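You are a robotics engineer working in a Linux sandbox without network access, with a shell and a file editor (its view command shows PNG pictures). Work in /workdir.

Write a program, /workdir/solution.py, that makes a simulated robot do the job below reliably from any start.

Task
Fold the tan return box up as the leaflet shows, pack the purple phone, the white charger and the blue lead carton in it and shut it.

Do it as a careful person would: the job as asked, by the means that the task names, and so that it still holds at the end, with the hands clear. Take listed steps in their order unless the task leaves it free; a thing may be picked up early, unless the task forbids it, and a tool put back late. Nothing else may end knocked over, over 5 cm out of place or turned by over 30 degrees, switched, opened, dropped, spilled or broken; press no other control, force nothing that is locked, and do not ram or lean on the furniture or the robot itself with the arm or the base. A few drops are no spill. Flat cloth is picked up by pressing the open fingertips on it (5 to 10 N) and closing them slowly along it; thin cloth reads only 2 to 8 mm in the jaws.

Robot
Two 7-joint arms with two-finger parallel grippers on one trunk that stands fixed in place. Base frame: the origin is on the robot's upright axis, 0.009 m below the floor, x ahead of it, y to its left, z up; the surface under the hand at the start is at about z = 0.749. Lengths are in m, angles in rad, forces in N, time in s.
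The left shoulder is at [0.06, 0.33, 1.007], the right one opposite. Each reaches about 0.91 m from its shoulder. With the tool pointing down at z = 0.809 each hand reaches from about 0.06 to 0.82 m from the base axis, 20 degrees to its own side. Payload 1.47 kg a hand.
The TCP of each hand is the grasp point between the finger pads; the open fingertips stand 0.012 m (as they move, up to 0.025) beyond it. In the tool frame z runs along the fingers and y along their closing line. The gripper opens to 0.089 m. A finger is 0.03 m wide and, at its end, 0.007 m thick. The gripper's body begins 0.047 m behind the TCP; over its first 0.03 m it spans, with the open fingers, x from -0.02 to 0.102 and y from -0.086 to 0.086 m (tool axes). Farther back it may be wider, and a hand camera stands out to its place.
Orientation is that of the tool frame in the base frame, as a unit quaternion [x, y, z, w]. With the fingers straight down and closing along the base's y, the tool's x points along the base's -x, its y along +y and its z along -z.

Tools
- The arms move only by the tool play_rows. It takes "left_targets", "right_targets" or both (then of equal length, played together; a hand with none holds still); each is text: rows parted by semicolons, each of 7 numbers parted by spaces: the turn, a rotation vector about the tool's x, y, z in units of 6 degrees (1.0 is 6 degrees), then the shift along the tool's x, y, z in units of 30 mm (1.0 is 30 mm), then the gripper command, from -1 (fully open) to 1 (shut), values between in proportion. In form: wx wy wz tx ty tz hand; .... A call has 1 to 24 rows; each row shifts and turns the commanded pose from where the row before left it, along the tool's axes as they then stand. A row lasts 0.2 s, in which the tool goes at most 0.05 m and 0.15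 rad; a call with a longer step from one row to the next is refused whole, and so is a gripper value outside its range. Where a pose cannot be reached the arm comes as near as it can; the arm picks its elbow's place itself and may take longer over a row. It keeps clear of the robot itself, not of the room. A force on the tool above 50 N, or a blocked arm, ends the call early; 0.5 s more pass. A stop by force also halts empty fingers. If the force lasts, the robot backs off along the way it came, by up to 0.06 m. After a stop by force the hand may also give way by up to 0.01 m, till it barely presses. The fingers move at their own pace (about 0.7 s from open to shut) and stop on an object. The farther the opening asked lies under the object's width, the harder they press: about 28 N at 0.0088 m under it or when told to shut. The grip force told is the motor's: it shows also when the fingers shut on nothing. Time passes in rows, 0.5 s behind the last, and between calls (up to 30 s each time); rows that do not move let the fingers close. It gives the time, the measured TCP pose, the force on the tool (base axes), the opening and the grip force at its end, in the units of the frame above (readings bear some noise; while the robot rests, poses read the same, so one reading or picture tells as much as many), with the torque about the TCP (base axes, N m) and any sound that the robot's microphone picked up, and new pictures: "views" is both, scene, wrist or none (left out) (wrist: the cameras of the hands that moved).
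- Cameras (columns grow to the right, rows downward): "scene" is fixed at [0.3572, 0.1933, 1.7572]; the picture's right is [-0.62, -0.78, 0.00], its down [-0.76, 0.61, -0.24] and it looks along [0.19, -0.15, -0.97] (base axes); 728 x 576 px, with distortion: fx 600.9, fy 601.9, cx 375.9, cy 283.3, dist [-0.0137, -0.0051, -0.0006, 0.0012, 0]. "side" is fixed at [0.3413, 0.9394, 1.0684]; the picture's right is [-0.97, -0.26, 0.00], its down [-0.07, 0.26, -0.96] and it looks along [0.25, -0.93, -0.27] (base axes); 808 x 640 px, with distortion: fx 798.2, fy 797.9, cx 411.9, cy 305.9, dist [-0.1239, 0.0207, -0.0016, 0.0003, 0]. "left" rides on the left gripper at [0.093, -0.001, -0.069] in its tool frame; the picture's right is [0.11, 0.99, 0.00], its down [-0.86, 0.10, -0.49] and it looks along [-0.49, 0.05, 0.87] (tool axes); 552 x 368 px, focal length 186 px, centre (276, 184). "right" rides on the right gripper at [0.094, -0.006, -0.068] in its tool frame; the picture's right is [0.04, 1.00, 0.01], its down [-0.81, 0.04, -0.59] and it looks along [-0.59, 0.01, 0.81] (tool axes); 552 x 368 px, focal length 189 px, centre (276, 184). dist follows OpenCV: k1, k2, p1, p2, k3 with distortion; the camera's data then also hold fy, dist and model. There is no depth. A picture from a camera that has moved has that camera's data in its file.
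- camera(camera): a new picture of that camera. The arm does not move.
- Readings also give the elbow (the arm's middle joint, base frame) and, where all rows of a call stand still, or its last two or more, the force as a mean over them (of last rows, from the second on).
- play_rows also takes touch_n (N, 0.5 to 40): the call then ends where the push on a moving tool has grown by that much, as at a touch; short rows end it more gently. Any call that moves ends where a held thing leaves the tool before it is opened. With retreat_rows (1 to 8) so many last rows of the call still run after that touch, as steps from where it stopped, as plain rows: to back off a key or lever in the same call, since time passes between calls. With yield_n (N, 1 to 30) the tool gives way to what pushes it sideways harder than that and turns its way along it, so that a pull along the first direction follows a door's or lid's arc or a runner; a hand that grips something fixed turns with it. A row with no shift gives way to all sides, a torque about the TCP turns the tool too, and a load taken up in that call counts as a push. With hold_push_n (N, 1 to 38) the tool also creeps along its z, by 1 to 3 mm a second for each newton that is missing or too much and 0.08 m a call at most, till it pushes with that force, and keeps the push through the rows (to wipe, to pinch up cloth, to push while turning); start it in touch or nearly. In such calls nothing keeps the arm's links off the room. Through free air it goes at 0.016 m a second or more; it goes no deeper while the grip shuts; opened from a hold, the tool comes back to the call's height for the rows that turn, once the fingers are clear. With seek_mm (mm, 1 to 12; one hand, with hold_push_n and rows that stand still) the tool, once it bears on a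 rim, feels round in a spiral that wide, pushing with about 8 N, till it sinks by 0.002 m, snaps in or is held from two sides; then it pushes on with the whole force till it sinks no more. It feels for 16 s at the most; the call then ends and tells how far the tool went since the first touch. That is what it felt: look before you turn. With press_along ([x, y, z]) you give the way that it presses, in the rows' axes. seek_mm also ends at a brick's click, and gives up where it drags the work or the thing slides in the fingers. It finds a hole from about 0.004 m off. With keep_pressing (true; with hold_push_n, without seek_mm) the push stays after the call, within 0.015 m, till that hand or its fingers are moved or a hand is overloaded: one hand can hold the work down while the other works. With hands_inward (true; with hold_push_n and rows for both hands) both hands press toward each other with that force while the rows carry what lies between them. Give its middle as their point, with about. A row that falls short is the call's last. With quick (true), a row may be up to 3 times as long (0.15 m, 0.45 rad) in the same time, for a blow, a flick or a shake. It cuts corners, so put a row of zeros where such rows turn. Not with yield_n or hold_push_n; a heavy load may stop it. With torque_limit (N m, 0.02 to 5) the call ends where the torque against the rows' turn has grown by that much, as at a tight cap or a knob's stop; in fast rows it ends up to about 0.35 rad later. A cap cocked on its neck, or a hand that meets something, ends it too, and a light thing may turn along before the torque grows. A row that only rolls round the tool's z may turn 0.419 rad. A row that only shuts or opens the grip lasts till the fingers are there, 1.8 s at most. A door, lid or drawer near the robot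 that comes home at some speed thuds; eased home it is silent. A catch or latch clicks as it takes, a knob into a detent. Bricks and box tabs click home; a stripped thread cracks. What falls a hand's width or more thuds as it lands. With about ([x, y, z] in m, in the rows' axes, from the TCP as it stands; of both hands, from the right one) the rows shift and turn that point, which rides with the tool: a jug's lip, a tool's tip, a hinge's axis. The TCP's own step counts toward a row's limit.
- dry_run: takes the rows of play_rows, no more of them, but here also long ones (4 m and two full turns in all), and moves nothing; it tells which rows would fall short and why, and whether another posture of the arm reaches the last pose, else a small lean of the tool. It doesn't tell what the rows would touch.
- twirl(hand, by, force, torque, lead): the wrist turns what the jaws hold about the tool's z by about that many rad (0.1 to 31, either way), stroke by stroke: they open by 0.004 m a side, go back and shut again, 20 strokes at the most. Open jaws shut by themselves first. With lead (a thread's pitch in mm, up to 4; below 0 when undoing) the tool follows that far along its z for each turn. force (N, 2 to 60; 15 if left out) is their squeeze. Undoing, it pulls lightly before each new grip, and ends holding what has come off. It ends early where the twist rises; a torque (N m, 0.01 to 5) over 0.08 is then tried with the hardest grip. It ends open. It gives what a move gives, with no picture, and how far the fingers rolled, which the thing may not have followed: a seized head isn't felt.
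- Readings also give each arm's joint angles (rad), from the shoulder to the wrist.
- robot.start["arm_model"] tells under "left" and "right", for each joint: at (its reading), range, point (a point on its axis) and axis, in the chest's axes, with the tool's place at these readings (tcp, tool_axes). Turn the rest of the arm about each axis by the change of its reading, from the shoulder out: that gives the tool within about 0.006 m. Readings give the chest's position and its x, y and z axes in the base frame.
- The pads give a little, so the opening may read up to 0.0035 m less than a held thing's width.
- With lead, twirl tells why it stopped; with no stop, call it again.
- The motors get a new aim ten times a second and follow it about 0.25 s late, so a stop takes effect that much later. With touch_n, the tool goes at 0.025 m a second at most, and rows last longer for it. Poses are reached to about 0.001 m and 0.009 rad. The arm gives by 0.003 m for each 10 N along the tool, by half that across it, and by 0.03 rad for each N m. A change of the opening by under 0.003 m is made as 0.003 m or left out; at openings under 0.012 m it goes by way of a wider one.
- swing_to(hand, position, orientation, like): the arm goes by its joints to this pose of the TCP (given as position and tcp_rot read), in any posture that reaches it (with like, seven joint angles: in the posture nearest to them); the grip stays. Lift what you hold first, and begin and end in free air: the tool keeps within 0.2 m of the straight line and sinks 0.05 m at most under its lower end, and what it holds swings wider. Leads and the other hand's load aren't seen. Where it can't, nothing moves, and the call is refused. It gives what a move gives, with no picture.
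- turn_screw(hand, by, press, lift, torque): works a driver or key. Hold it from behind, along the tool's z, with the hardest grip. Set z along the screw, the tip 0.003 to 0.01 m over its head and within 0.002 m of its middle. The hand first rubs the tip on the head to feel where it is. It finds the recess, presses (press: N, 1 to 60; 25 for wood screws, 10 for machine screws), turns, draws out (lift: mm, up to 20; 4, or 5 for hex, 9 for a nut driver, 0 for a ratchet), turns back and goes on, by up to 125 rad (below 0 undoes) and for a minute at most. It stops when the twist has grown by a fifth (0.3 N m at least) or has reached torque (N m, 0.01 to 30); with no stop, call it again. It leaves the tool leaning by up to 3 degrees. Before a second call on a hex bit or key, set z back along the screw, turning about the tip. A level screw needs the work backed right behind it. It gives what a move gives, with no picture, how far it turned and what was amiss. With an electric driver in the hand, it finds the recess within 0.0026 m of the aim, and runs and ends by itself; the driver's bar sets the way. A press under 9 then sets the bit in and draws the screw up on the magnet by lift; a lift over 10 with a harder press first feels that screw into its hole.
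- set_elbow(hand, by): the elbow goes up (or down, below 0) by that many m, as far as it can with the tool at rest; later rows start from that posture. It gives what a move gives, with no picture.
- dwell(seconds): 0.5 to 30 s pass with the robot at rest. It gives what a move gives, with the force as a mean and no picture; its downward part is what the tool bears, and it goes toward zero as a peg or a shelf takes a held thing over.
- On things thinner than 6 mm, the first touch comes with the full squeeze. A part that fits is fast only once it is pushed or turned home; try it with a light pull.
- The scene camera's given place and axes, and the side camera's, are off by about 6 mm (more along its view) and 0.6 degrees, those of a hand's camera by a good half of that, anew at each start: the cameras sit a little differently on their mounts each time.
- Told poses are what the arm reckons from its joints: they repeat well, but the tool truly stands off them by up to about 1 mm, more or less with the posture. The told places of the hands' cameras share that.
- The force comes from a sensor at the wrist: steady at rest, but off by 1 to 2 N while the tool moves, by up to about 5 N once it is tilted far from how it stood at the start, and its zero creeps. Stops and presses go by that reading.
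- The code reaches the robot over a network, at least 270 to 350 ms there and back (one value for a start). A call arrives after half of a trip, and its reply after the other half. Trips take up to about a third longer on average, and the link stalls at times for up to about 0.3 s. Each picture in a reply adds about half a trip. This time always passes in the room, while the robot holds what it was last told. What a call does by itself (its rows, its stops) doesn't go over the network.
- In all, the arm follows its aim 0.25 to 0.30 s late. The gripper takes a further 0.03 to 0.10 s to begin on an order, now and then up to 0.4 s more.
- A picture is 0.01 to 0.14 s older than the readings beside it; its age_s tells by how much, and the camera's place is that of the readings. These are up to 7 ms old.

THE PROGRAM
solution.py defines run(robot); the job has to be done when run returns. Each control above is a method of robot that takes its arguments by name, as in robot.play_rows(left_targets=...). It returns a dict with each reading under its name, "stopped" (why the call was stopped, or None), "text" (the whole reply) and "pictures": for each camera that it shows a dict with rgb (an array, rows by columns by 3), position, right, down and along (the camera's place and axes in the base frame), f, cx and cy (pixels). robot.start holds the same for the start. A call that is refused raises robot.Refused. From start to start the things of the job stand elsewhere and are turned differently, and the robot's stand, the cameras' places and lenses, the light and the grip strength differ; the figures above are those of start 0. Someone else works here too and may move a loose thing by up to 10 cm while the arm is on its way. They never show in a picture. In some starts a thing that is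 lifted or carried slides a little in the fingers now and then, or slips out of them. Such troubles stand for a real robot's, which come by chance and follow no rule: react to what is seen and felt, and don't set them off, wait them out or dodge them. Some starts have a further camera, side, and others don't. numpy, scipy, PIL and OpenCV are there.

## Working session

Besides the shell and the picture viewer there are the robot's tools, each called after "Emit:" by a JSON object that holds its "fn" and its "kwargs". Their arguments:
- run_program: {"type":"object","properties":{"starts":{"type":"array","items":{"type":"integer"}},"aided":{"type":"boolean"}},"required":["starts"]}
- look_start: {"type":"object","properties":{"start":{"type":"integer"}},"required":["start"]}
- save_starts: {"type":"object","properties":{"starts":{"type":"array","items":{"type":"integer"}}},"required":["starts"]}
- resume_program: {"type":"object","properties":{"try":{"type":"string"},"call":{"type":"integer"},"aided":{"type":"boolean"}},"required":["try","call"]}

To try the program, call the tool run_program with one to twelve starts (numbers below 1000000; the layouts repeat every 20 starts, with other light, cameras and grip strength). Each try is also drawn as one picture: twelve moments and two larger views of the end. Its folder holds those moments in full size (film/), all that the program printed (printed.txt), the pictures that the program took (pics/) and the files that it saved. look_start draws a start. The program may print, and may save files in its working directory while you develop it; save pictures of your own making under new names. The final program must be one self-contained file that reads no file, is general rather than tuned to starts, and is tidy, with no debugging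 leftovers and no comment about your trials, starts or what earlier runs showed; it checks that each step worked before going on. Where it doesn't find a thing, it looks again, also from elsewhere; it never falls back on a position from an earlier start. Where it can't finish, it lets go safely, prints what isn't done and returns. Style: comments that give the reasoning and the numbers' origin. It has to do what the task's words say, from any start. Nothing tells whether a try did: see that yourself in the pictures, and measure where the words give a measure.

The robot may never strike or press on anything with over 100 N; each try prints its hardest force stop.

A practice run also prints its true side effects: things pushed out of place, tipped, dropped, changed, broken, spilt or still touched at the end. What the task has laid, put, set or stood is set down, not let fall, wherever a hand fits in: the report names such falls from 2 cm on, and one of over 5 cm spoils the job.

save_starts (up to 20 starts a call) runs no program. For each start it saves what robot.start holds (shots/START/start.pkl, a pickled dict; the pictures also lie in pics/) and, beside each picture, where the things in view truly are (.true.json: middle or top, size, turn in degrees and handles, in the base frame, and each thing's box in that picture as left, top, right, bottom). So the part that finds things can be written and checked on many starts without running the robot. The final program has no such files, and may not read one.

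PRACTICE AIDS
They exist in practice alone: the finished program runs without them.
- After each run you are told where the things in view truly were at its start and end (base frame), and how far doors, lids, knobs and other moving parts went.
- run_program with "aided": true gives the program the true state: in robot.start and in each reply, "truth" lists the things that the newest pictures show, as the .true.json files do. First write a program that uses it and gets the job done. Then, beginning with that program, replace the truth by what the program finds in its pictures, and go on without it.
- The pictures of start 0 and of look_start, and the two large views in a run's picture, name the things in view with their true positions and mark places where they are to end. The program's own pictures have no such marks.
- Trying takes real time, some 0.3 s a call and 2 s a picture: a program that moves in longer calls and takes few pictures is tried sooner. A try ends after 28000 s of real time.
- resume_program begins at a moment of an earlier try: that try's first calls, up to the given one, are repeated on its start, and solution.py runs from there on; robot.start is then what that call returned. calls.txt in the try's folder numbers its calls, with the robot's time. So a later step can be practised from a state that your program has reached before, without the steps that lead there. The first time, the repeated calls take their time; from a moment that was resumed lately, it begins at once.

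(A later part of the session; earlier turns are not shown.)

```bash
cd /workdir && cat src/1_base.py src/4_arms.py
```

```text
"""Fold the return box, pack the phone, the charger and the lead carton, shut it.

One hand holds the card down while the other folds.  Folded card springs back
to about 0.57 of the largest angle that it was bent to, so whatever has to stand
by itself (sides, ears, wings) is first bent far past the right angle.

Lengths are in mm, angles in degrees and forces in N.  Most places are given in
the box's frame: its origin lies on the table under the middle of the box's
bottom, u runs to the box's right side, v toward its lid and z up.
"""
import itertools
import re
from collections import namedtuple
from functools import partial

import cv2
import numpy as np
from scipy.optimize import least_squares
from scipy.spatial.transform import Rotation

# ---------------------------------------------------------------- geometry

X, Y, Z = np.eye(3)
LEFT, RIGHT = HANDS = ('left', 'right')


class Trouble(Exception):
    """A step didn't come out as it should."""


def vec(*numbers):
    return np.array(numbers, float)


def cos(angle):
    return np.cos(np.radians(angle))


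def sin(angle):
    return np.sin(np.radians(angle))


def norm(v):
    return np.linalg.norm(v, axis=-1)


def wrap(angle, period=360):
    return (angle + period / 2) % period - period / 2


def heading(azimuth):
    return vec(cos(azimuth), sin(azimuth), 0)


def azimuth(v):
    return np.degrees(np.arctan2(v[1], v[0]))


def turn(rotation_vector):
    return Rotation.from_rotvec(np.radians(rotation_vector)).as_matrix()


def turn_vector(matrix):
    return np.degrees(Rotation.from_matrix(matrix).as_rotvec())


def tool(camera, lean=0, toward=0):
    """Tool axes: fingers down, the camera's side at azimuth `camera`, and then
    the wrist leant by `lean` toward azimuth `toward`."""
    return turn(lean * heading(toward + 90)) @ turn(camera * Z) @ np.diag([1., -1, -1])


def rectangle(length, width):
    return vec((-1, -1, 0), (1, -1, 0), (1, 1, 0), (-1, 1, 0)) * (length / 2, width / 2, 0)


def perimeter(corners, count):
    return np.concatenate([np.linspace(a, b, count) for a, b in zip(corners, np.roll(corners, 1, 0))])


class Frame:
    """A level frame in the robot's base frame."""

    def __init__(self, x=0., y=0., z=0., yaw=0.):
        self.origin, self.yaw, self.axes = vec(x, y, z), yaw, turn(yaw * Z)

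    def to_base(self, points):
        return np.asarray(points, float) @ self.axes.T + self.origin

    def from_base(self, points):
        return (np.asarray(points, float) - self.origin) @ self.axes

    def moved(self, u=0., v=0., z=0., yaw=0.):
        return Frame(*self.to_base((u, v, z)), self.yaw + yaw)


class Prism:
    """A convex outline drawn out along z, then turned by `axes` and shifted."""

    def __init__(self, outline, height, axes, shift):
        low = np.c_[np.asarray(outline, float), np.zeros(len(outline))]
        out = np.cross(np.roll(low, -1, 0) - low, Z)
        out *= np.sign(((low - low.mean(0)) * out).sum(1))[:, None] / norm(out)[:, None]
        self.low, self.high = low @ axes.T + shift, (low + height * Z) @ axes.T + shift
        self.normals = np.vstack([out, -Z, Z]) @ axes.T
        self.offsets = (self.normals * np.vstack([self.low, self.low[0], self.high[0]])).sum(1)

    def depth(self, eye, rays):
        """How far each ray goes from its eye till it meets the prism (inf: never)."""
        rate = rays @ self.normals.T
        cut = (self.offsets - eye @ self.normals.T) / np.where(rate == 0, 1e-12, rate)
        near = np.where(rate < 0, cut, 0).max(-1)
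        return np.where(near < np.where(rate >= 0, cut, np.inf).min(-1), near, np.inf)

    def contour(self, eye, spacing):
        """Points on the rim as seen from the eye, each with the rim's direction
        there and a direction that leads off the prism across the line of sight."""
        n = len(self.low)
        faces_eye = self.normals @ eye > self.offsets
        middle = (self.low.mean(0) + self.high.mean(0)) / 2
        found = [np.zeros((0, 3, 3))]
        for i in range(n):
            j = (i + 1) % n
            for a, b, other in ((self.low[i], self.low[j], n), (self.high[i], self.high[j], n + 1),
                                (self.low[j], self.high[j], j)):
                count = int(norm(b - a) / spacing)
                if count and faces_eye[i] != faces_eye[other]:
                    out = np.cross(b - a, a - eye)
                    out *= np.sign(out @ (a - middle)) / norm(out)
                    points = a + np.outer((np.arange(count) + .5) / count, b - a)
                    found.append(np.stack(np.broadcast_arrays(points, (b - a) / norm(b - a), out), 1))
        return np.concatenate(found)


# ---------------------------------------------------------------- the blank

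CARD = 2.8          # thickness of the corrugated card; creases turn about its middle
BOARD_HEIGHT = 6    # of the red board that the three things lie on


def band(half_a, v_a, half_b, v_b):
    return [(-half_a, v_a), (half_a, v_a), (half_b, v_b), (-half_b, v_b)]


# The die-cut pattern as measured on the flat blank.  For each panel: the panel
# that it hangs on, a point of the crease, the azimuth in which it leaves the
# crease, and its outline.
PANELS = {
    'bottom': (None, (0, 0), 0, band(94, -74.1, 94, 74.1)),
    'front wall': ('bottom', (0, -74.1), -90, band(95, -74.1, 95, -112.2)),
    'wall top': ('front wall', (0, -112.2), -90, band(90.5, -112.2, 90.5, -118.9)),
    'inner wall': ('wall top', (0, -118.9), -90, band(90.5, -118.9, 88, -155.2)),
    'back wall': ('bottom', (0, 74.1), 90, band(91.5, 74.1, 91.5, 112.1)),
    'lid': ('back wall', (0, 112.1), 90, band(89.5, 112.1, 89.5, 249.9)),
    'flap': ('lid', (0, 249.9), 90, band(84, 249.9, 73, 279.6)),
}
SIDES = {'right': 1, 'left': -1}
for _side, _sign in SIDES.items():
    for _name, _parent, _crease, _out, _outline in (
            ('side', 'bottom', (94, 0), 0, [(94, -70.8), (132, -70.8), (132, 70.8), (94, 70.8)]),
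            ('back ear', _side + ' side', (94, 70.8), 90,
             [(97, 70.8), (130, 70.8), (130, 97), (120, 115.8), (97, 115.8)]),
            ('front ear', _side + ' side', (94, -70.8), -90,
             [(97, -70.8), (130, -70.8), (130, -101), (120, -119.6), (97, -119.6)]),
            ('tab', 'inner wall', (0, -155.2), -90, [(34, -155.2), (69, -155.2), (67, -158), (36, -158)]),
            ('wing', 'lid', (89.5, 0), 0,
             [(89.5, 118), (94, 119), (107, 130), (119, 151.6), (119, 232), (89.5, 242)])):
        PANELS[f'{_side} {_name}'] = (_parent, (_sign * _crease[0], _crease[1]), 90 + _sign * (_out - 90),
                                      [(_sign * u, v) for u, v in _outline])


def place_panels(frame, angles):
    """Each panel's turn and shift from the flat pattern into the base frame, with
    the creases bent by `angles` (left out: flat)."""
    placed = {}
    for name, (parent, crease, out, _) in PANELS.items():
        axes, shift = placed[name] = placed.get(parent, (frame.axes, frame.origin))
        if name in angles:
            pivot, bent = vec(*crease, CARD / 2), axes @ turn(angles[name] * heading(out - 90))
            placed[name] = bent, shift + axes @ pivot - bent @ pivot
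    return placed


def box_prisms(frame, angles):
    return {name: Prism(PANELS[name][3], CARD, *placing) for name, placing in place_panels(frame, angles).items()}


# ---------------------------------------------------------------- the arms

PAD = 6.5           # a fingertip's thickness
HALF_FINGER = 15    # half a finger's width
LOST_WAY = 3.5      # how far a sideways push goes before it bears: the joints stick and the pads give
OPEN = 88.8         # the widest opening
SHOULDERS = {LEFT: vec(60, 330, 1007), RIGHT: vec(60, -330, 1007)}


def beyond(gap):
    """How far the fingertips stand beyond the TCP; they swing on 55 mm links."""
    return np.sqrt(55 ** 2 - (gap / 2 - 9.2) ** 2) - 29.4


def underside(width, gap):
    """Points round the parts of the hand that lead when it comes down with that gap and
    closes to that width: pads, their backings, the links, the body, the drive.  They lie
    2 outside the parts, in tool axes from the middle between the fingertips."""
    parts = [(-17, 17, width / 2, gap / 2 + PAD + 2, 0), (-17, 17, width / 2, gap / 2 + 15, -13),
             (-27, 27, 0, gap / 2 + 27, -45), (-30, 104, 0, gap / 2 + 44, -72), (-62, 0, 0, 45, -110)]
    half = np.concatenate([perimeter(vec((a, c, z), (b, c, z), (b, d, z), (a, d, z)), 14) for a, b, c, d, z in parts])
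    return np.r_[half, half * (1, -1, 1)]


class Way:
    """A waypoint: the tool's point `at` (tool axes, from the middle between the
    fingertips) lies at `point` and pushes with the force `push`.  The fingers
    stand `gap` apart and are told to close `squeeze` more.  The hand comes by
    at most `step` a row."""

    def __init__(self, point, axes, gap=0, at=(0, 0, 0), step=40, push=(0, 0, 0), squeeze=0):
        self.point, self.axes, self.step, self.push = vec(*point), axes, step, vec(*push)
        self.at, self.opening = vec(*at) + beyond(gap) * Z, gap - squeeze


class Arms:
    """Plays waypoints that are given in `frame`."""

    def __init__(self, robot):
        self.robot, self.reading, self.frame = robot, robot.start, Frame()
        self.model = robot.start['arm_model']
        # Rows go on from the commanded pose, which no reading tells, so it is kept here.
        self.aim = {hand: self.pose(hand) for hand in HANDS}
        self.opening = {hand: self.gap(hand) for hand in HANDS}
        self.height_error = dict.fromkeys(HANDS, 0.)
        self.clicks = 0

    def pose(self, hand):
        return (1000 * vec(*self.reading[hand + '_position']),
                Rotation.from_quat(self.reading[hand + '_tcp_rot']).as_matrix())

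    def gap(self, hand):
        return 1000 * self.reading[hand + '_finger_gap']

    def grip_force(self, hand):
        return self.reading[hand + '_gripper_force']

    def force(self, hand):
        return vec(*self.reading[hand + '_wrist_force']) @ self.frame.axes

    def tip(self, hand, at=(0, 0, 0)):
        position, axes = self.pose(hand)
        return self.frame.from_base(position + axes @ (at + beyond(self.gap(hand)) * Z)) - self.height_error[hand] * Z

    def body(self, hand):
        """The hand behind its fingers, with its camera and the wrist."""
        position, axes = self.pose(hand)
        return Prism(rectangle(180, 100)[:, :2] + (25, 0), 290, axes, position - 320 * axes[:, 2])

    def here(self, hand, shift=(0, 0, 0), opening=None, step=40, relaxed=False):
        """A waypoint off the commanded pose or, relaxed, off the measured one."""
        position, axes = self.pose(hand) if relaxed else self.aim[hand]
        opening = self.opening[hand] if opening is None else opening
        point = self.frame.from_base(position) - self.height_error[hand] * Z + shift
        return Way(point, self.frame.axes.T @ axes, opening, -beyond(opening) * Z, step)

    def give(self, hand, axes, at, force):
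        """How far the tool shifts and turns under a force at its point `at`.

        The stiffnesses (N m/rad of joints, trunk and tool, N/m along and across
        the tool) come from presses on a table.  The shift is kept to 25 mm, as
        an arm that lags its aim by more counts as blocked.
        """
        model, spin, shift, joints = self.model[hand], np.eye(3), np.zeros(3), []
        for axis, point, angle in zip(model['axis'], model['point'],
                                      np.subtract(self.reading[hand + '_joint angles'], model['at'])):
            axis, point = spin @ axis, spin @ point + shift
            step = turn(np.degrees(angle) * axis)
            spin, shift = step @ spin, step @ (shift - point) + point
            joints.append((axis, point))
        tcp = spin @ model['tcp'] + shift
        jacobian = np.array([np.r_[np.cross(axis, tcp - point), axis]
                             for axis, point in joints + [(axis, -Z) for axis in (X, Y, Z)]])
        load = np.r_[force, np.cross(axes @ at / 1000, force)]
        along = axes[:, 2] * (axes[:, 2] @ force)
        bend = (jacobian @ load / vec(1540, 1210, 915, 645, 430, 720, 230, 10700, 10700, 4870)) @ jacobian
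        bend += np.r_[along / 3990 + (force - along) / 11090, load[3:] / 31.3]
        bend *= .025 / max(norm(bend[:3]), .025)
        return 1000 * bend[:3], np.degrees(bend[3:])

    def target(self, hand, way):
        """The TCP's pose to command for a waypoint."""
        axes = self.frame.axes @ way.axes
        shift, twist = self.give(hand, axes, way.at, self.frame.axes @ way.push)
        position = self.frame.to_base(way.point) + self.height_error[hand] * Z - axes @ way.at
        return position + shift, turn(twist) @ axes

    def slack(self, hand, ways):
        """The reach that is left at the farthest waypoint.  Upper arm and forearm
        span 649; the wrist sits 247 behind the TCP and 76 to the side."""
        def left_over(position, axes):
            arm = position - 247 * axes[:, 2] - SHOULDERS[hand]
            along = arm @ axes[:, 2]
            return 649 - np.hypot(along, norm(arm - along * axes[:, 2]) - 76)
        return min(left_over(*self.target(hand, way)) for way in ways)

    def leaning(self, hand, camera, point):
        """Tool axes for work near a point, leant toward the shoulder as far as reach asks."""
        home = azimuth(self.frame.from_base(SHOULDERS[hand]) - point)
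        for lean in range(0, 41, 4):
            if self.slack(hand, [Way(point, tool(camera, lean, home))]) > 25:
                break
        return tool(camera, lean, home)

    @staticmethod
    def split(hand, axes):
        """The camera's azimuth, in the range that the last joint allows, and the lean."""
        lean = np.degrees(np.arccos(min(-axes[2, 2], 1))) * heading(azimuth(-axes[:, 2]) + 90)
        middle = 330 if hand == LEFT else 30
        return middle + wrap(azimuth(turn(-lean) @ axes[:, 0]) - middle), lean

    def steps(self, hand, start, goal, opening, at=np.zeros(3), step=30):
        """Poses from start to goal, within a row's limits of 50 mm and 8.6 degrees."""
        (camera_a, lean_a), (camera_b, lean_b) = self.split(hand, start[1]), self.split(hand, goal[1])
        a, b = start[0] + start[1] @ at, goal[0] + goal[1] @ at
        count = max(1, int(np.ceil(max(norm(b - a) / step, abs(camera_b - camera_a) / 7.6,
                                       norm(lean_b - lean_a) / 7.5) - 1e-6)))
        while True:
            poses = []
            for k in np.arange(1, count + 1) / count:
                axes = turn(lean_a + k * (lean_b - lean_a)) @ tool(camera_a + k * (camera_b - camera_a))
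                poses.append((a + k * (b - a) - axes @ at, axes, opening))
            if all(norm(q[0] - p[0]) < 48 and norm(turn_vector(p[1].T @ q[1])) < 8.4
                   for p, q in zip([start] + poses, poses)):
                return poses
            count += 1

    def move(self, hand, *ways, **options):
        return self.move_both({hand: ways}, **options)

    def move_both(self, ways, **options):
        """Go through each hand's waypoints; True if a touch ended the move."""
        paths = {}
        for hand in ways:
            path = [self.aim[hand]]
            for way in ways[hand]:
                path += self.steps(hand, path[-1], self.target(hand, way), way.opening, way.at, way.step)
            paths[hand] = path[1:]
        return self.play(paths, **options)

    def rows(self, hand, path):
        rows = []
        for position, axes, opening in path:
            last_position, last_axes = self.aim[hand]
            numbers = (*turn_vector(last_axes.T @ axes) / 6, *(position - last_position) @ last_axes / 30,
                       np.clip(1 - 2 * opening / OPEN, -1, 1))
            rows.append(' '.join(f'{n:.5f}' for n in numbers))
            self.aim[hand], self.opening[hand] = (position, axes), opening
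        return ';'.join(rows)

    def play(self, paths, carrying=False, **options):
        while count := max(map(len, paths.values())):
            paths = {hand: path + path[-1:] * (count - len(path)) for hand, path in paths.items()}
            self.call('play_rows', **{hand + '_targets': self.rows(hand, path[:24]) for hand, path in paths.items()},
                      **options)
            stop, aimed = self.reading['stopped'], self.aim
            short = re.search(r'.*out of reach.*', self.reading['text'])
            if not stop and not short:
                paths = {hand: path[24:] for hand, path in paths.items()}
                continue
            # A stop makes the measured poses the commanded ones, and so ends any press.
            self.aim = {hand: self.pose(hand) if stop or hand in paths else aimed[hand] for hand in HANDS}
            if stop and 'touch_n' in options and 'as much as was asked' in stop:
                return True
            if short or carrying or 'left the tool' not in stop:
                raise Trouble(stop or short[0])
            # Card that slides off a spread finger reads like a lost load; go on from there.
            row = re.search(r'row (\d+)', stop)
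            done = min(int(row[1]) if row else 24, count - 1)
            paths = {hand: paths[hand][done:] if hand in paths else [(*aimed[hand], self.opening[hand])]
                     for hand in HANDS}
            paths = {hand: self.steps(hand, self.aim[hand], path[0], path[0][2]) + path[1:]
                     for hand, path in paths.items()}
        return False

    def call(self, control, **arguments):
        try:
            self.reading = getattr(self.robot, control)(**arguments)
        except self.robot.Refused as refusal:
            raise Trouble(f'{control} was refused: {refusal}') from refusal
        self.clicks += sum(line.count('click') for line in self.reading['text'].splitlines() if 'heard' in line)

    def wait(self, seconds):
        self.call('dwell', seconds=seconds)

    def set_grip(self, hand, opening):
        self.move(hand, self.here(hand, opening=opening))

    def settle(self, hand):
        """For a hand in free air: drop an error in the kept aim."""
        if norm(self.pose(hand)[0] - self.aim[hand][0]) > 1.8:
            self.aim[hand] = self.pose(hand)

    def swing(self, hand, way):
        """Go to a waypoint with the elbow up, clear of the wall and of the other arm."""
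        position, axes = self.target(hand, way)
        sign, out = (-1 if hand == LEFT else 1), azimuth(position - SHOULDERS[hand])
        roll = np.radians(wrap(out - self.split(hand, axes)[0]))
        self.call('swing_to', hand=hand, position=list(position / 1000),
                  orientation=list(Rotation.from_matrix(axes).as_quat()),
                  like=[sign * np.radians(out), .5, 0, 1.5, 0, 1.1, sign * roll])
        self.aim[hand] = position, axes
        self.settle(hand)
        if self.reading['stopped']:
            raise Trouble(self.reading['stopped'])
```

```bash
cd /workdir && cat src/2_vision.py src/3_things.py
```

```text
# ---------------------------------------------------------------- seeing the box

def ramp(x, zero, one):
    return np.clip((x - zero) / (one - zero), 0, 1)


def colour_cast(rgb):
    """The camera's tint: table, walls and robot are grey and fill most of a picture."""
    pixels = cv2.blur(rgb, (5, 5))[::3, ::3].reshape(-1, 3).astype(float)
    pixels = pixels[(pixels.min(1) > 45) & (pixels.max(1) < 248)]
    tints = np.log(pixels[:, [0, 2]] / pixels[:, [1]])
    tints = tints[tints[:, 0] - tints[:, 1] < np.percentile(tints[:, 0] - tints[:, 1], 20) + .2]
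    mode = tints[np.argmin(norm(tints - np.median(tints, 0)))]
    for radius in (.15, .1, .06, .06):
        mode = tints[norm(tints - mode) < radius].mean(0)
    return np.exp([mode[0], 0, mode[1]]).astype(np.float32)


class View:
    """A picture with its camera's geometry and the tint taken out."""

    def __init__(self, picture, cast, mount=np.zeros(6), blockers=()):
        self.rgb, self.blockers = picture['rgb'].astype(np.float32) / cast, list(blockers)
        self.focus = vec(picture['f'], picture.get('fy', picture['f']))
        self.centre = vec(picture['cx'], picture['cy'])
        self.dist = vec(*picture.get('dist', np.zeros(5)))
        self.told_eye = 1000 * vec(*picture['position'])
        self.told_axes = np.array([picture[k] for k in ('right', 'down', 'along')], float).T
        self.remount(mount)
        red, green, blue = cv2.split(cv2.GaussianBlur(self.rgb, (0, 0), .7) + 4)
        self.grey = (red + green + blue) / 3
        self.warm, self.yellow = np.log(red / green), np.log(green / blue)
        # Against grey, the card's (warm, yellow) is about (0.15, 0.24), the board's
        # (0.7, 0.08); the floor is brown too, but far darker.
        along, across = .53 * self.warm + .85 * self.yellow, .85 * self.warm - .53 * self.yellow
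        self.white = np.percentile(self.grey, 80)
        self.lit = ramp(self.grey / self.white, .22, .32)
        self.tan = ramp(along, .06, .24) * ramp(abs(across) - .15 * along, .14, .06) * self.lit
        self.red = ramp(self.warm, .3, .5) * ramp(abs(self.yellow - .08), .4, .25) * ramp(across, .15, .3)

    def remount(self, mount):
        """Correct the told camera by a shift and a turn in its own axes."""
        self.eye = self.told_eye + self.told_axes @ mount[:3]
        self.axes = self.told_axes @ turn(mount[3:])

    def distort(self, x, y):
        k1, k2, p1, p2, k3 = self.dist
        r = np.minimum(x * x + y * y, 2)
        gain = 1 + r * (k1 + r * (k2 + r * k3))
        return np.stack([x * gain + 2 * p1 * x * y + p2 * (r + 2 * x * x),
                         y * gain + 2 * p2 * x * y + p1 * (r + 2 * y * y)], -1)

    def project(self, points):
        local = (points - self.eye) @ self.axes
        depth = np.maximum(local[..., 2], 1)
        return self.centre + self.focus * self.distort(local[..., 0] / depth, local[..., 1] / depth)

    def rays(self, pixels):
        wanted = (pixels - self.centre) / self.focus
        flat = wanted.copy()
        for _ in range(4):
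            flat += wanted - self.distort(flat[..., 0], flat[..., 1])
        rays = np.concatenate([flat, np.ones_like(flat[..., :1])], -1) @ self.axes.T
        return rays / norm(rays)[..., None]

    def shows(self, pixels, margin=0):
        return ((pixels >= margin) & (pixels <= vec(*self.grey.shape[::-1]) - 1 - margin)).all(-1)

    def rim(self, contour):
        """A contour's pixels and its outward normals in the picture."""
        pixels = self.project(contour[:, 0])
        normals = (self.project(contour[:, 0] + contour[:, 1]) - pixels)[:, ::-1] * (1, -1)
        side = np.sign(((self.project(contour[:, 0] + contour[:, 2]) - pixels) * normals).sum(1))
        return pixels, normals * (side / np.maximum(norm(normals), 1e-9))[:, None]


def sample(image, pixels):
    """The image at a 2-D array of pixel places; 0 outside."""
    pixels = np.clip(pixels, -9, 9999).astype(np.float32)
    return cv2.remap(image.astype(np.float32), pixels[..., 0], pixels[..., 1], cv2.INTER_LINEAR)


def across(image, pixels, normals, steps):
    """Profiles of the image along the normals."""
    return sample(image, pixels[:, None] + steps[..., None] * normals[:, None])


def plane(us, vs, z=0.):
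    return np.stack(np.broadcast_arrays(us[:, None], vs[None, :], z), -1).astype(float)


def sharpen(view, pixels, normals):
    """Move edge points to the middle of the colour step that lies within 2 pixels."""
    steps = np.arange(-2.25, 2.3, .5)
    for _ in range(2):
        weight = (np.diff(across(view.rgb, pixels, normals, steps), axis=1) ** 2).sum(2) + 1e-6
        pixels = pixels + normals * (weight @ (steps[1:] - .25) / weight.sum(1))[:, None]
    return pixels


def covered(view, prisms, rays):
    return np.any([np.isfinite(prism.depth(view.eye, rays)) for prism in prisms], 0)


class Match:
    """Points of the box's outline, paired with the card's edge as sought `reach` mm round them."""

    def __init__(self, view, frame, angles, reach):
        prisms = box_prisms(frame, angles)
        contours = [prism.contour(view.eye, 4) for prism in prisms.values()]
        contour, panel = np.concatenate(contours), np.repeat(range(len(PANELS)), [len(c) for c in contours])
        pixels, normals = view.rim(contour)
        probes = view.rays(pixels[:, None] + vec(1, 4)[:, None] * normals[:, None])
        # Where the black fingers or the other hand cover the card, no edge is expected.
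        expected = (view.shows(pixels, 6) & ~covered(view, [*prisms.values(), *view.blockers], probes).any(1)
                    & (across(view.lit, pixels, normals, vec(-3)[None])[:, 0] > .5))
        span = np.clip(reach * view.focus[0] / abs((contour[:, :1] - view.eye) @ view.axes[:, 2]), 2.5, 30)
        steps = np.arange(-33., 34)
        drop = cv2.filter2D(across(view.tan, pixels, normals, steps), -1, vec(1, 1, 1, 0, -1, -1, -1)[None] / 3)
        drop *= (abs(steps) <= span) * (1 - .25 * abs(steps) / span)
        edge = sharpen(view, pixels + steps[drop.argmax(1), None] * normals, normals)
        found = expected & (drop.max(1) > .4) & view.shows(edge, 5)
        self.view, self.expected, self.panel = view, expected.sum(), panel[found]
        self.edge, self.normals = edge[found], normals[found]
        axes, shifts = self.placings(place_panels(frame, angles))
        self.flat = np.einsum('nij,ni->nj', axes, contour[found, 0] - shifts)

    def placings(self, placed):
        return [np.array(part)[self.panel] for part in zip(*placed.values())]

    def misfit(self, placed):
        """In pixels, with the panels placed so."""
        axes, shifts = self.placings(placed)
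        points = np.einsum('nij,nj->ni', axes, self.flat) + shifts
        return ((self.view.project(points) - self.edge) * self.normals).sum(1)


def fit_box(views, frame, angles, loose=(), reach=12, free_z=False):
    """Fit the box's place and its bent creases to its outline; None where the outline
    doesn't bear them out.  Creases not in `loose` are known to about a degree."""
    stiffness = np.r_[[.02] * 4, [.12 if name in loose else .7 for name in angles]]
    state = np.zeros(len(stiffness))

    def box(state):
        return frame.moved(*state[:4] * (1, 1, free_z, 1)), dict(zip(angles, state[4:] + list(angles.values())))

    def errors(state, matches):
        placed = place_panels(*box(state))
        return np.concatenate([match.misfit(placed) for match in matches] + [stiffness * state])

    for span in (reach, reach / 2, 3, 3):
        matches = [Match(view, *box(state), span) for view in views]
        state = least_squares(errors, state, loss='cauchy', f_scale=max(.7, span / 4), max_nfev=12, args=(matches,)).x
    rest = errors(state, matches)
    good = abs(rest) < (3 if free_z else 1.5)
    # Edges that all run one way would agree with a box that has slid along them.
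    slopes = np.array([errors(state + step, matches) - rest for step in np.eye(len(state))[[0, 1, 3]]])[:, good]
    doubt = np.sqrt(np.diag(np.linalg.inv(slopes @ slopes.T + 1e-6 * np.eye(3))))
    if good.sum() < max(30, .45 * sum(match.expected for match in matches)) or doubt.max() > .8:
        return None
    return box(state)


def likeliest(views, frame, choices):
    """Of several sets of angles, the one whose shape covers most card and least else.
    Where the views can't tell them apart, the first wins."""
    scores = 6 * np.eye(len(choices))[0]
    for view in views:
        pixels = plane(*[np.arange(0, count, 3) for count in view.grey.shape[::-1]])[..., :2]
        rays, covers = view.rays(pixels), {}
        evidence = sample(view.tan - view.lit / 2, pixels) * ~covered(view, view.blockers, rays)
        for k, angles in enumerate(choices):
            prisms = {prism.low.tobytes(): prism for prism in box_prisms(frame, angles).values()}
            covers.update({key: covered(view, [prisms[key]], rays) for key in prisms.keys() - covers.keys()})
            scores[k] += evidence[np.any([covers[key] for key in prisms], 0)].sum()
    return choices[scores.argmax()]


def search_box(views, frame, angles, reach):
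    """Seek the box within `reach` of the frame, turned any way, by its tan shape."""
    cell, half = 5, 340
    steps = np.arange(-half, half + 1, cell)
    wide = np.arange(-half - reach, half + reach + 1, cell)
    prisms, pairs = box_prisms(frame, angles).values(), []
    for view in views:
        shape = covered(view, prisms, frame.to_base(plane(steps, steps)) - view.eye).astype(np.float32)
        pixels = view.project(frame.to_base(plane(wide, wide)))
        pairs.append((sample(view.tan - .3 * view.lit, pixels), 2 * shape - cv2.dilate(shape, np.ones((13, 13)))))
    best = -np.inf, frame
    for yaw in range(-180, 180, 3):
        spin = cv2.getRotationMatrix2D((half / cell, half / cell), yaw, 1)
        score = sum(cv2.matchTemplate(seen, cv2.warpAffine(shape, spin, shape.shape), cv2.TM_CCORR)
                    for seen, shape in pairs)
        if score.max() > best[0]:
            u, v = cell * vec(*np.unravel_index(score.argmax(), score.shape)) - reach
            best = score.max(), frame.moved(u, v, 0, yaw)
    return best[1]


def calibrate(views, frame):
    """Find how both hand cameras truly sit, from views of the flat blank.

    The told mounts are off by about 3 mm and 0.35 degrees, more than the folds
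    allow.  The blank's size and the table's felt height fix a camera's height
    and tilt, and views with the hand turned round fix the rest.
    """
    spread = np.tile(vec(3, 3, 3, .35, .35, .35), 2)
    state = np.zeros(15)

    def apply(state):
        for hand, mount in zip(HANDS, state[3:].reshape(2, 6)):
            for view in views[hand]:
                view.remount(mount)
        return frame.moved(*state[:2], 0, state[2])

    def errors(state, matches):
        placed = place_panels(apply(state), {})
        return np.concatenate([match.misfit(placed) for match in matches] + [state[3:] / spread])

    for span in (14, 7, 3, 3):
        matches = [Match(view, apply(state), {}, span) for view in views[LEFT] + views[RIGHT]]
        state = least_squares(errors, state, loss='soft_l1', f_scale=span / 8, args=(matches,)).x
    if (abs(errors(state, matches)) < 1.2).sum() < .5 * sum(match.expected for match in matches):
        raise Trouble("the hand cameras' views of the blank don't agree")
    return dict(zip(HANDS, state[3:].reshape(2, 6))), apply(state)


def find_table_edge(views, box):
    """A frame on the table's near edge, x into the table: the line before the
    box along which the dark floor meets the light top."""
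    xs, ys = np.arange(-400., 0, 3), np.arange(-250., 300, 10)
    best = 0, None
    for yaw in np.arange(-30, 30.1, .5):
        frame = Frame(*box.origin, yaw)
        rises = []
        for view in views:
            pixels = view.project(frame.to_base(plane(xs, ys)))
            light, shown = np.log(sample(view.grey, pixels) + 1), view.shows(pixels, 1)
            rises.append(np.clip(light[4:] - light[:-4], 0, 1) * (shown[4:] & shown[:-4]))
        score = (np.max(rises, 0) + .2 * np.mean(rises, 0)).mean(1)
        if score.max() > best[0]:
            best = score.max(), frame.moved(xs[score.argmax() + 2])
    return best[1] if best[0] > .35 else None


def find_board(views, box):
    """The corners of the red board: the largest red patch near the box's front."""
    steps = np.arange(-500., 500, 4)
    points = box.to_base((0, -250, 0)) + plane(steps, steps, BOARD_HEIGHT)
    red = np.max([sample(view.red, view.project(points)) for view in views], 0) > .5
    red = cv2.morphologyEx(red.astype(np.uint8), cv2.MORPH_OPEN, np.ones((3, 3)))
    count, labels, stats, _ = cv2.connectedComponentsWithStats(cv2.dilate(red, np.ones((7, 7))))
    if count < 2 or stats[1:, 4].max() < 900:
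        return None
    patch = points[(labels == 1 + stats[1:, 4].argmax()) & (red > 0)]
    corners = cv2.boxPoints(cv2.minAreaRect(patch[:, :2].astype(np.float32)))
    return np.c_[corners, np.full(4, patch[0, 2])]


# ---------------------------------------------------------------- seeing the three things

# Usual length, width and thickness; each thing may be some percent larger or smaller as a whole.
SIZES = {'phone': (124, 58, 8.5), 'charger': (44, 36.5, 22), 'carton': (82, 46.5, 18)}
EDGE_RADII = {'phone': 4, 'charger': 4, 'carton': 1}
COMPASS = np.array([heading(angle)[:2] for angle in range(0, 360, 10)]).T


class Thing:
    """A block whose measure number `up` is the one nearest to upright.  Its axes
    run along its length, width and height as it lies."""

    def __init__(self, name, up, middle, axes, scale=1.):
        self.name, self.up, self.middle, self.axes, self.scale = name, up, middle, axes, scale
        self.size = self.length, self.width, self.height = scale * np.r_[np.delete(SIZES[name], up), SIZES[name][up]]

    def corners(self, inset=0):
        return self.middle + vec(*itertools.product((-1, 1), repeat=3)) * (self.size / 2 - inset) @ self.axes.T

    def prism(self):
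        return Prism(rectangle(self.length, self.width)[:, :2], self.height, self.axes,
                     self.middle - self.height / 2 * self.axes[:, 2])

    def misfit(self, view, extents):
        """How far its image reaches beyond a patch's extents in the directions of the compass."""
        radius = EDGE_RADII[self.name]
        corners = self.corners(radius)
        rounding = radius * view.focus[0] / np.maximum((corners - view.eye) @ view.axes[:, 2], 1)
        excess = view.project(corners) @ COMPASS + rounding[:, None] - extents
        whole, top = excess.max(0), excess[1::2].max(0) - .5
        # The charger's shaded sides may be lost against the table.
        return np.where(abs(top) + .7 < abs(whole), top, whole) if self.name == 'charger' else whole


def filled(view, pixels):
    mask = np.zeros(view.grey.shape, np.uint8)
    return cv2.fillConvexPoly(mask, cv2.convexHull(np.clip(pixels, -9999, 9999).round().astype(np.int32)), 1)


def morph(mask, operation, size):
    return cv2.morphologyEx(mask.astype(np.uint8), operation, cv2.getStructuringElement(cv2.MORPH_ELLIPSE, (size, size)))


def thing_mask(view, name, grounds):
    """The pixels that may be the thing."""
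    if name == 'phone':
        purple = (view.yellow < -.33) & (view.warm > .08) & (view.rgb[..., 2] > .14 * view.white)
        mask = purple | morph((view.grey < .15 * view.white) & (view.red < .5), cv2.MORPH_OPEN, 7)
    elif name == 'carton':
        mask = (view.warm + view.yellow < -.25) & (view.warm < -.03) & (view.rgb[..., 2] > .14 * view.white)
    else:
        # White shows by its colour only before the `grounds`, the board and the box.
        # On the plain table, which is as white, it shows by its rims, which are lighter than its shadow.
        white = (abs(view.warm - .03) < .1) & (abs(view.yellow) < .09) & (view.lit > 0)
        ground = morph(np.max([filled(view, view.project(g)) for g in grounds], 0), cv2.MORPH_ERODE, 7)
        inner = morph(white, cv2.MORPH_ERODE, 5).astype(np.float32)
        around = cv2.GaussianBlur(view.grey * inner, (0, 0), 3) / (cv2.GaussianBlur(inner, (0, 0), 3) + 1e-6)
        rims = morph(inner * cv2.GaussianBlur(view.grey, (0, 0), .5) > 1.035 * around, cv2.MORPH_CLOSE, 3)
        _, labels, stats, _ = cv2.connectedComponentsWithStats(rims)
        rims &= stats[labels, 4] > 20
        mask = morph(morph(morph(ground & white, cv2.MORPH_OPEN, 5) | rims, cv2.MORPH_CLOSE, 21), cv2.MORPH_OPEN, 7)
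    return cv2.medianBlur(mask.astype(np.uint8), 3)


def patch_extents(view, mask, thing):
    """The extents of the largest patch round the line of sight to a thing, or None."""
    pixels = np.c_[columns, rows]
    labels = cv2.connectedComponents(cv2.dilate(mask, None))[1][rows, columns]
    near = norm(np.cross(view.rays(pixels), thing.middle - view.eye)) < thing.size.max() / 2
    if near.sum() < 30:
        return None
    return (pixels[labels == np.bincount(labels[near]).argmax()] @ COMPASS).max(0) + 1.3


def fit_thing(views, masks, name, spot):
    """The block near a spot that best explains the patches, or None where none does.

    Glare and things in front take bites out of a patch, so extents that
    disagree count for little.  A level block is preferred to a tilted one.
    """
    guesses = [Thing(name, up, spot, turn(yaw * Z)) for yaw in (0, 45, 90, 135) for up in range(3)
               if SIZES[name][up] < 60]
    seen = [(view, patch_extents(view, mask, guesses[0])) for view, mask in zip(views, masks)]
    seen = [pair for pair in seen if pair[1] is not None]
    if len(seen) < 2:
        return None

    def changed(guess, change):
        return Thing(name, guess.up, spot + change[:3], turn(change[3:6]) @ guess.axes, 1 + change[6] / 100)

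    def errors(change, guess, tilt_weight):
        thing = changed(guess, change)
        return np.concatenate([thing.misfit(*pair) for pair in seen]
                              + [tilt_weight * thing.axes[:2, 2], change[6:] / 4])

    fits = []
    for guess in guesses:
        rough = least_squares(errors, np.zeros(7), loss='soft_l1', max_nfev=15, args=(guess, 20))
        fits.append((least_squares(errors, rough.x, loss='cauchy', max_nfev=15, args=(guess, 60)), guess))
    fit, guess = min(fits, key=lambda pair: pair[0].cost)
    thing = changed(guess, fit.x)
    return thing if np.mean(abs(fit.fun) < 2) > .6 and abs(thing.scale - 1) < .17 else None


def find_thing(views, name, grounds, points):
    """Seek a thing at those of the points where the views agree on its colour."""
    masks = [thing_mask(view, name, grounds) for view in views]
    votes = sum(np.sqrt(cv2.blur(sample(mask, view.project(points)), (9, 9)).clip(0)) for view, mask in zip(views, masks))
    for _ in range(4):
        spot = points[np.unravel_index(votes.argmax(), votes.shape)]
        thing = fit_thing(views, masks, name, spot)
        if thing and abs(thing.corners()[:, 2].min() - spot[2]) < 28:
            return thing
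        votes[norm(points - spot) < 50] = 0
    return None
```

```bash
cd /workdir && sed -n 1,290p src/5_fold.py
```

```text
# ---------------------------------------------------------------- folding

# How the front's three creases stand by themselves after each stage.
FRONT = {stage: dict(zip(('front wall', 'wall top', 'inner wall'), angles)) for stage, angles in
         {'flat': (0, 0, 0), 'prised': (0, 13, 0), 'lifted': (20, 13, 0), 'raised': (50, 31, 0), 'rolled': (52, 57, 32),
          'locked': (89, 86, 94)}.items()}


class Crease:
    """Where a panel is worked: a point of its crease, and the panel's width from there."""

    def __init__(self, name, v, width):
        (u, _), self.out = PANELS[name][1:3]
        self.name, self.width = name, width
        self.pivot, self.outward = vec(u, v, CARD / 2), heading(self.out)

    def along(self, angle):
        return self.outward * cos(angle) + Z * sin(angle)

    def onward(self, angle):
        return Z * cos(angle) - self.outward * sin(angle)

    def point(self, angle, short=0):
        """On the face that is pushed, `short` of the free edge."""
        return self.pivot + (self.width - short) * self.along(angle) - CARD / 2 * self.onward(angle)


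def front_point(wall, top, inner, out, off=0):
    """A point `out` along the inner wall, `off` its outer face, when the front's
    three creases are bent so; and the way that a push on that face goes."""
    def along(angle):
        return vec(0, -cos(angle), sin(angle))
    total = wall + top + inner
    onward = along(total + 90)
    return (vec(0, -74.1, CARD / 2) + 38.1 * along(wall) + 6.7 * along(wall + top) + out * along(total)
            - (CARD / 2 + off) * onward), onward


def lid_point(wall, slope, out):
    """A point on the lid's outer face, with the back wall and the lid at these slopes."""
    return (vec(0, 74.1, CARD / 2) + 38 * vec(0, cos(wall), sin(wall)) + out * vec(0, cos(slope), sin(slope))
            + CARD / 2 * vec(0, sin(slope), -cos(slope)))


def clearance(frame, zones, board):
    """How far the board keeps off zones (half width, least v, greatest v) of a frame."""
    rim = frame.from_base(perimeter(board, 30))
    return min(np.max([abs(rim[:, 0]) - half, low - rim[:, 1], rim[:, 1] - high], 0).min()
               for half, low, high in zones)


class Folder:
    """Finds the box and folds it.  `arms.frame` is the box's frame as last seen."""

    def __init__(self, robot):
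        self.robot, self.arms = robot, Arms(robot)
        self.casts = {name: colour_cast(picture['rgb']) for name, picture in robot.start['pictures'].items()}
        self.mounts = {}
        self.angles = {}
        self.doubts = []
        self.holding = None
        self.place = self.packing_place = self.board = self.edge = None

    # ------------------------------------------------------------ looking

    def view(self, camera):
        return View(self.robot.camera(camera=camera)['pictures'][camera], self.casts[camera],
                    self.mounts.get(camera, np.zeros(6)), [self.arms.body(hand) for hand in HANDS if hand != camera])

    def doubt(self, *names, angles=range(0, 110, 10)):
        """Have the next looks measure these creases."""
        self.doubts = [[{name: angle} for angle in angles] for name in names]

    def look(self, reach=12):
        """Measure the box's place anew, and the creases that are in doubt."""
        frame, angles, loose = self.arms.frame, self.angles, ()
        if self.mounts:
            views = [self.view(hand) for hand in HANDS]
            for choices in self.doubts:
                angles = likeliest(views, frame, [choices[0] | angles] + [angles | choice for choice in choices])
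            # Flat panels fix the box's place, and the wall's top is too narrow to be measured.
            loose = {name for choices in self.doubts for name in choices[0] if abs(angles[name]) > 4} - {'wall top'}
            fit = fit_box(views, frame, angles, loose, reach)
        else:
            fit = fit_box([self.view(LEFT)], frame, angles, reach=reach, free_z=True)
        if fit is None:
            raise Trouble("the box isn't seen where it was")
        self.arms.frame = Frame(*fit[0].origin[:2], frame.origin[2], fit[0].yaw)
        self.angles = angles | {name: fit[1][name] for name in loose}

    def check(self, least, *names):
        for name in names:
            if self.angles[name] < least:
                raise Trouble(f'the {name} stands at only {self.angles[name]:.0f} degrees')

    def aside(self, hand):
        """A waypoint on the hand's own side from which its camera sees the box."""
        point = vec(-20, 270, 170) if hand == LEFT else vec(-20, -190, 170)
        return Way(point, self.arms.leaning(hand, 0, point), 30)

    def hover(self, hand, u, v, camera, gap=0, height=100):
        self.arms.move(hand, Way((u, v, height), self.arms.leaning(hand, camera, vec(u, v, height)), gap))
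        self.arms.settle(hand)

    # ------------------------------------------------------------ placing the blank

    def survey(self):
        """Find the blank, the table's edge and the board, and choose where to work."""
        arms = self.arms
        arms.move_both({hand: [arms.here(hand, max(1000 - arms.pose(hand)[0][2], 0) * Z)] for hand in HANDS})
        box = search_box([self.view(camera) for camera in (*HANDS, 'scene')], Frame(570, 50, 745), {}, 350)
        arms.frame = Frame(*np.clip(box.origin, (450, -150, 0), (600, 220, 999)))
        # The hands turn their cameras round by the inner side, so they part first.
        arms.move(LEFT, arms.here(LEFT, (0, 220 - arms.tip(LEFT)[1], 0)))
        arms.swing(RIGHT, Way((0, -220, 240), tool(0), OPEN))
        arms.swing(LEFT, Way((0, 120, 240), tool(0), OPEN))
        views = [self.view(hand) for hand in HANDS]
        fit = fit_box(views[:1], search_box(views, box, {}, 150), {}, reach=20, free_z=True)
        if fit is None:
            raise Trouble("the flat box wasn't found")
        box = fit[0]
        edge, self.board = find_table_edge(views, box), find_board(views, box)
        if edge is None or self.board is None:
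            raise Trouble("the table's edge or the board wasn't found")
        arms.frame, self.edge = box, edge
        # Both hands reach all creases when the box lies square to the table, some
        # 470 ahead.  Its bottom stays on the table, the hands stay within the
        # stretch that the blank has left free, and its front keeps off the board.
        free = edge.from_base(box.to_base(plane(vec(-119, 119), vec(-119, 240))))[..., 0].max()
        for y in np.arange(min(40, box.origin[1] + 180), 330, 5):
            rim = edge.moved(v=(y - edge.to_base(130 * X)[1]) / cos(edge.yaw))
            self.place = rim.moved(np.clip(470 - rim.origin[0], 100, max(135, free - 185)))
            if clearance(self.place, [(150, -170, 300), (45, -222, 0)], self.board) > 0:
                break
        self.packing_place = self.place.moved(v=-np.clip(self.place.origin[1] - 10, 0, 90))

    def feel(self, hand, v, gap):
        """Set the fingertips on the flat card and give the height at which they bear."""
        arms = self.arms
        arms.move(hand, Way((0, v, 60), tool(0), gap), Way((0, v, 20), tool(0), gap, step=20))
        free = arms.force(hand)[2]
        if not arms.move(hand, Way((0, v, -20), tool(0), gap, step=3), touch_n=4):
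            raise Trouble("the fingers didn't meet the card")
        height = arms.tip(hand)[2]
        arms.move(hand, Way((0, v, height), tool(0), gap, push=-8 * Z))
        if arms.force(hand)[2] - free < 3:
            raise Trouble("the fingers don't bear on the card")
        return arms.tip(hand)[2]

    def slide(self):
        """Slide the box to its place under the left hand's spread fingertips."""
        arms, v, gap = self.arms, (0 if self.angles else 50), (60 if self.angles else 80)
        self.let_go()
        for _ in range(4):
            arms.move_both({LEFT: [Way((0, v + 40, 150), tool(0), gap)],
                            RIGHT: [Way(arms.frame.from_base(self.place.to_base((0, -330, 200))),
                                        tool(self.place.yaw - arms.frame.yaw), 30)]})
            arms.settle(LEFT)
            self.look()
            goal, yaw = arms.frame.from_base(self.place.to_base(v * Y)) * (1, 1, 0), self.place.yaw - arms.frame.yaw
            if norm(goal - v * Y) < 10 and abs(yaw) < 3:
                return
            height = self.feel(LEFT, v, gap)
            if not self.mounts:
                arms.frame, height = arms.frame.moved(z=height - CARD), CARD
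            path = self.slide_path(v * Y, goal, yaw)
            arms.move(LEFT, *[Way(point + height * Z, tool(spin), gap, step=15, push=-12 * Z) for point, spin in path],
                      *[Way(goal + (height + up) * Z, tool(yaw), gap, step=step) for up, step in ((3, 4), (70, 40))])
            arms.frame = Frame(*self.place.origin[:2], arms.frame.origin[2], self.place.yaw)
        raise Trouble("the box doesn't slide to its place")

    def slide_path(self, start, goal, yaw):
        """Places and turns on the way, bowed away from the board as little as keeps off it."""
        frame = self.arms.frame
        zones = [(96, -76, 280)] if self.angles.get('inner wall', 0) > 60 else [(132, -120, 240), (90, -158, 280)]
        away = heading(azimuth(start - frame.from_base(self.board.mean(0))))

        def path(bow):
            return [(start + k * (goal - start) + bow * min(k, 1 - k, .1) * 10 * away, yaw * ramp(k, .1, .9))
                    for k in np.linspace(0, 1, 11)]

        def room(bow):
            return min(clearance(frame.moved(*point, spin).moved(*-start), zones, self.board)
                       for point, spin in path(bow)[1:])
        return path(max(range(0, 70, 10), key=lambda bow: min(room(bow), 12)))

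    def calibrate(self):
        """Feel the table with each hand and find how the hand cameras sit."""
        arms, views, heights = self.arms, {}, {}
        for hand, other, side in ((LEFT, RIGHT, 1), (RIGHT, LEFT, -1)):
            arms.move(other, Way((-20, 50 - 340 * side, 200), tool(0), 30))
            views[hand] = []
            for camera, v, height in ((-90, -20, 130), (0, 50, 160), (90, 110, 130)):
                self.hover(hand, 0, 30 + side * v, side * camera, OPEN, height)
                views[hand].append(self.view(hand))
                if camera == 0:
                    heights[hand] = self.feel(hand, 30 + side * 80, 44)
                    arms.move(hand, arms.here(hand, 10 * Z, step=5, relaxed=True), arms.here(hand, 70 * Z))
        arms.frame = arms.frame.moved(z=heights[LEFT] - CARD)
        arms.height_error[RIGHT] += heights[RIGHT] - heights[LEFT]
        self.mounts, arms.frame = calibrate(views, arms.frame)

    # ------------------------------------------------------------ holding down

    def hold(self, hand, v, lean=35, z=CARD, camera=0, force=34):
        """Pin the card at v with shut fingers, the wrist leant out of the other hand's way."""
        arms, other = self.arms, RIGHT if hand == LEFT else LEFT
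        if self.holding == (hand, v):
            return
        self.let_go()
        axes = tool(camera, lean, 90 if hand == LEFT else -90)
        corner = vec(HALF_FINGER, 5, 0) * np.sign(-axes[2].round(3))
        arms.move_both({other: [self.aside(other)],
                        hand: [arms.here(hand)] * 2 + [Way((0, v, 85), axes, at=corner)]})
        arms.settle(hand)
        self.look()
        free = arms.force(hand)[2]
        arms.move(hand, Way((0, v, 60), axes, at=corner), Way((0, v, z + 5), axes, at=corner, step=30),
                  Way((0, v, z), axes, at=corner, step=3), Way((0, v, z), axes, at=corner, step=4, push=-force * Z))
        self.holding = hand, v
        if arms.force(hand)[2] - free < force / 3:
            raise Trouble("the holding hand doesn't bear on the box")

    def let_go(self):
        if self.holding:
            arms, (hand, _), self.holding = self.arms, self.holding, None
            arms.move(hand, *[arms.here(hand, up * Z, step=step, relaxed=True) for up, step in ((0, 6), (6, 6), (85, 40))])

    # ------------------------------------------------------------ single creases

    def pinch(self, crease, camera):
        """Start a panel that lies flat on the table.

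        One fingertip presses the card down inside the crease, the other stands on
        the table and closes on the cut edge.  Rocking the hand on the first lifts
        that edge by friction.  The edge creeps off the pad within two seconds, so
        the hold is short; it leaves the panel up by 5 to 10 degrees.
        """
        arms, out, rise = self.arms, crease.outward, 19
        side = np.sign(tool(camera)[:, 1] @ out)

        def way(z, gap, squeeze=0, press=26, up=0, off=0, step=40, inward=0, on_both=False):
            angle = np.degrees(np.arcsin(z / crease.width))
            edge = crease.point(angle) * (1, 1, 0) + (z + up) * Z + off * out
            axes = tool(camera, np.degrees(np.arcsin((CARD - z) / (gap + 5))) + .3 * (z == 0), crease.out)
            y = 0 if on_both else -gap / 2 - 5
            return Way(edge + side * (y - gap / 2) * axes[:, 1], axes, gap, (0, side * y, 0), step,
                       -press * Z - inward * out, squeeze)

        arms.move(LEFT, way(0, 80, press=0, up=60, off=4), way(0, 80, press=0, up=6, off=4, step=30),
                  way(0, 80, press=0, off=4, step=3), way(0, 80, press=10, off=4, step=3, on_both=True))
        arms.set_grip(LEFT, 70)
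        lift = [way(rise * part, 73 - 3.3 * k, 6.3, inward=3) for k, part in enumerate((.25, .55, .8, 1))]
        arms.move(LEFT, way(1.2, 76.5, 6.5), *lift, *lift[-1:] * 6, way(.65 * rise, 65, 5, 20),
                  way(.4 * rise, 67, 3, 10), way(5, 76, press=0, off=4), way(0, 80, press=0, up=8, off=5))

    def bend(self, crease, camera, to):
        """Bend a flat panel to `to`: pinch it up, then take its edge round with a finger's pad."""
        arms = self.arms
        side = np.sign(tool(camera)[:, 1] @ crease.outward)

        def pad(point, lean, step=10, push=(0, 0, 0)):
            return Way(point, tool(camera, lean, crease.out), 44, (0, 22 * side, 0), step, push)

        self.hover(LEFT, *crease.point(0, 36)[:2], camera, 80)
        self.look()
        self.pinch(crease, camera)
        arms.move(LEFT, pad(crease.point(0, -5) + 8 * Z, 8), pad(crease.point(0, -5) + Z, 8, 4))
        # While the panel is low, only friction lifts its edge, so the pad also pushes toward the crease.
        arms.move(LEFT, *[pad(crease.point(angle, LOST_WAY * inward / 10) + min(8, crease.width * sin(angle) - 1)
                              * tool(camera, lean, crease.out)[:, 2], lean,
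                              push=onward * crease.onward(angle) - inward * crease.along(angle))
                          for angle, lean, inward, onward in ((10, 8, 7, 0), (17, 8, 7, 3), (26, 10, 6, 4.5),
                                                              (38, 10, 3, 4.5), (52, 8, 0, 4.5), (66, 6, 0, 4.5),
                                                              (80, 3, 0, 4.5))],
                  *[pad(crease.point(angle, 8), 0, push=5 * crease.onward(angle))
                    for angle in np.linspace(95, to, 2 + (to > 110))])
        arms.wait(1)
        loaded = arms.force(LEFT)
        arms.move(LEFT, *[pad(crease.point(angle, 8), 0) for angle in np.linspace(to - 10, .45 * to, 6)],
                  pad(crease.point(.45 * to, 8) + 50 * Z, 0, 20))
        if norm(loaded - arms.force(LEFT)) < 1.5:
            raise Trouble(f"the {crease.name} didn't come up")
        self.angles[crease.name] = .52 * to

    def overbend(self, hand, crease, camera, start, stages):
        """Push a raised panel on with shut fingers through (angle, force) stages, let
        the crease take its set, and ease it back to upright."""
        arms = self.arms
        axes = arms.leaning(hand, camera, crease.point(start) + 15 * crease.outward + 20 * Z)
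```

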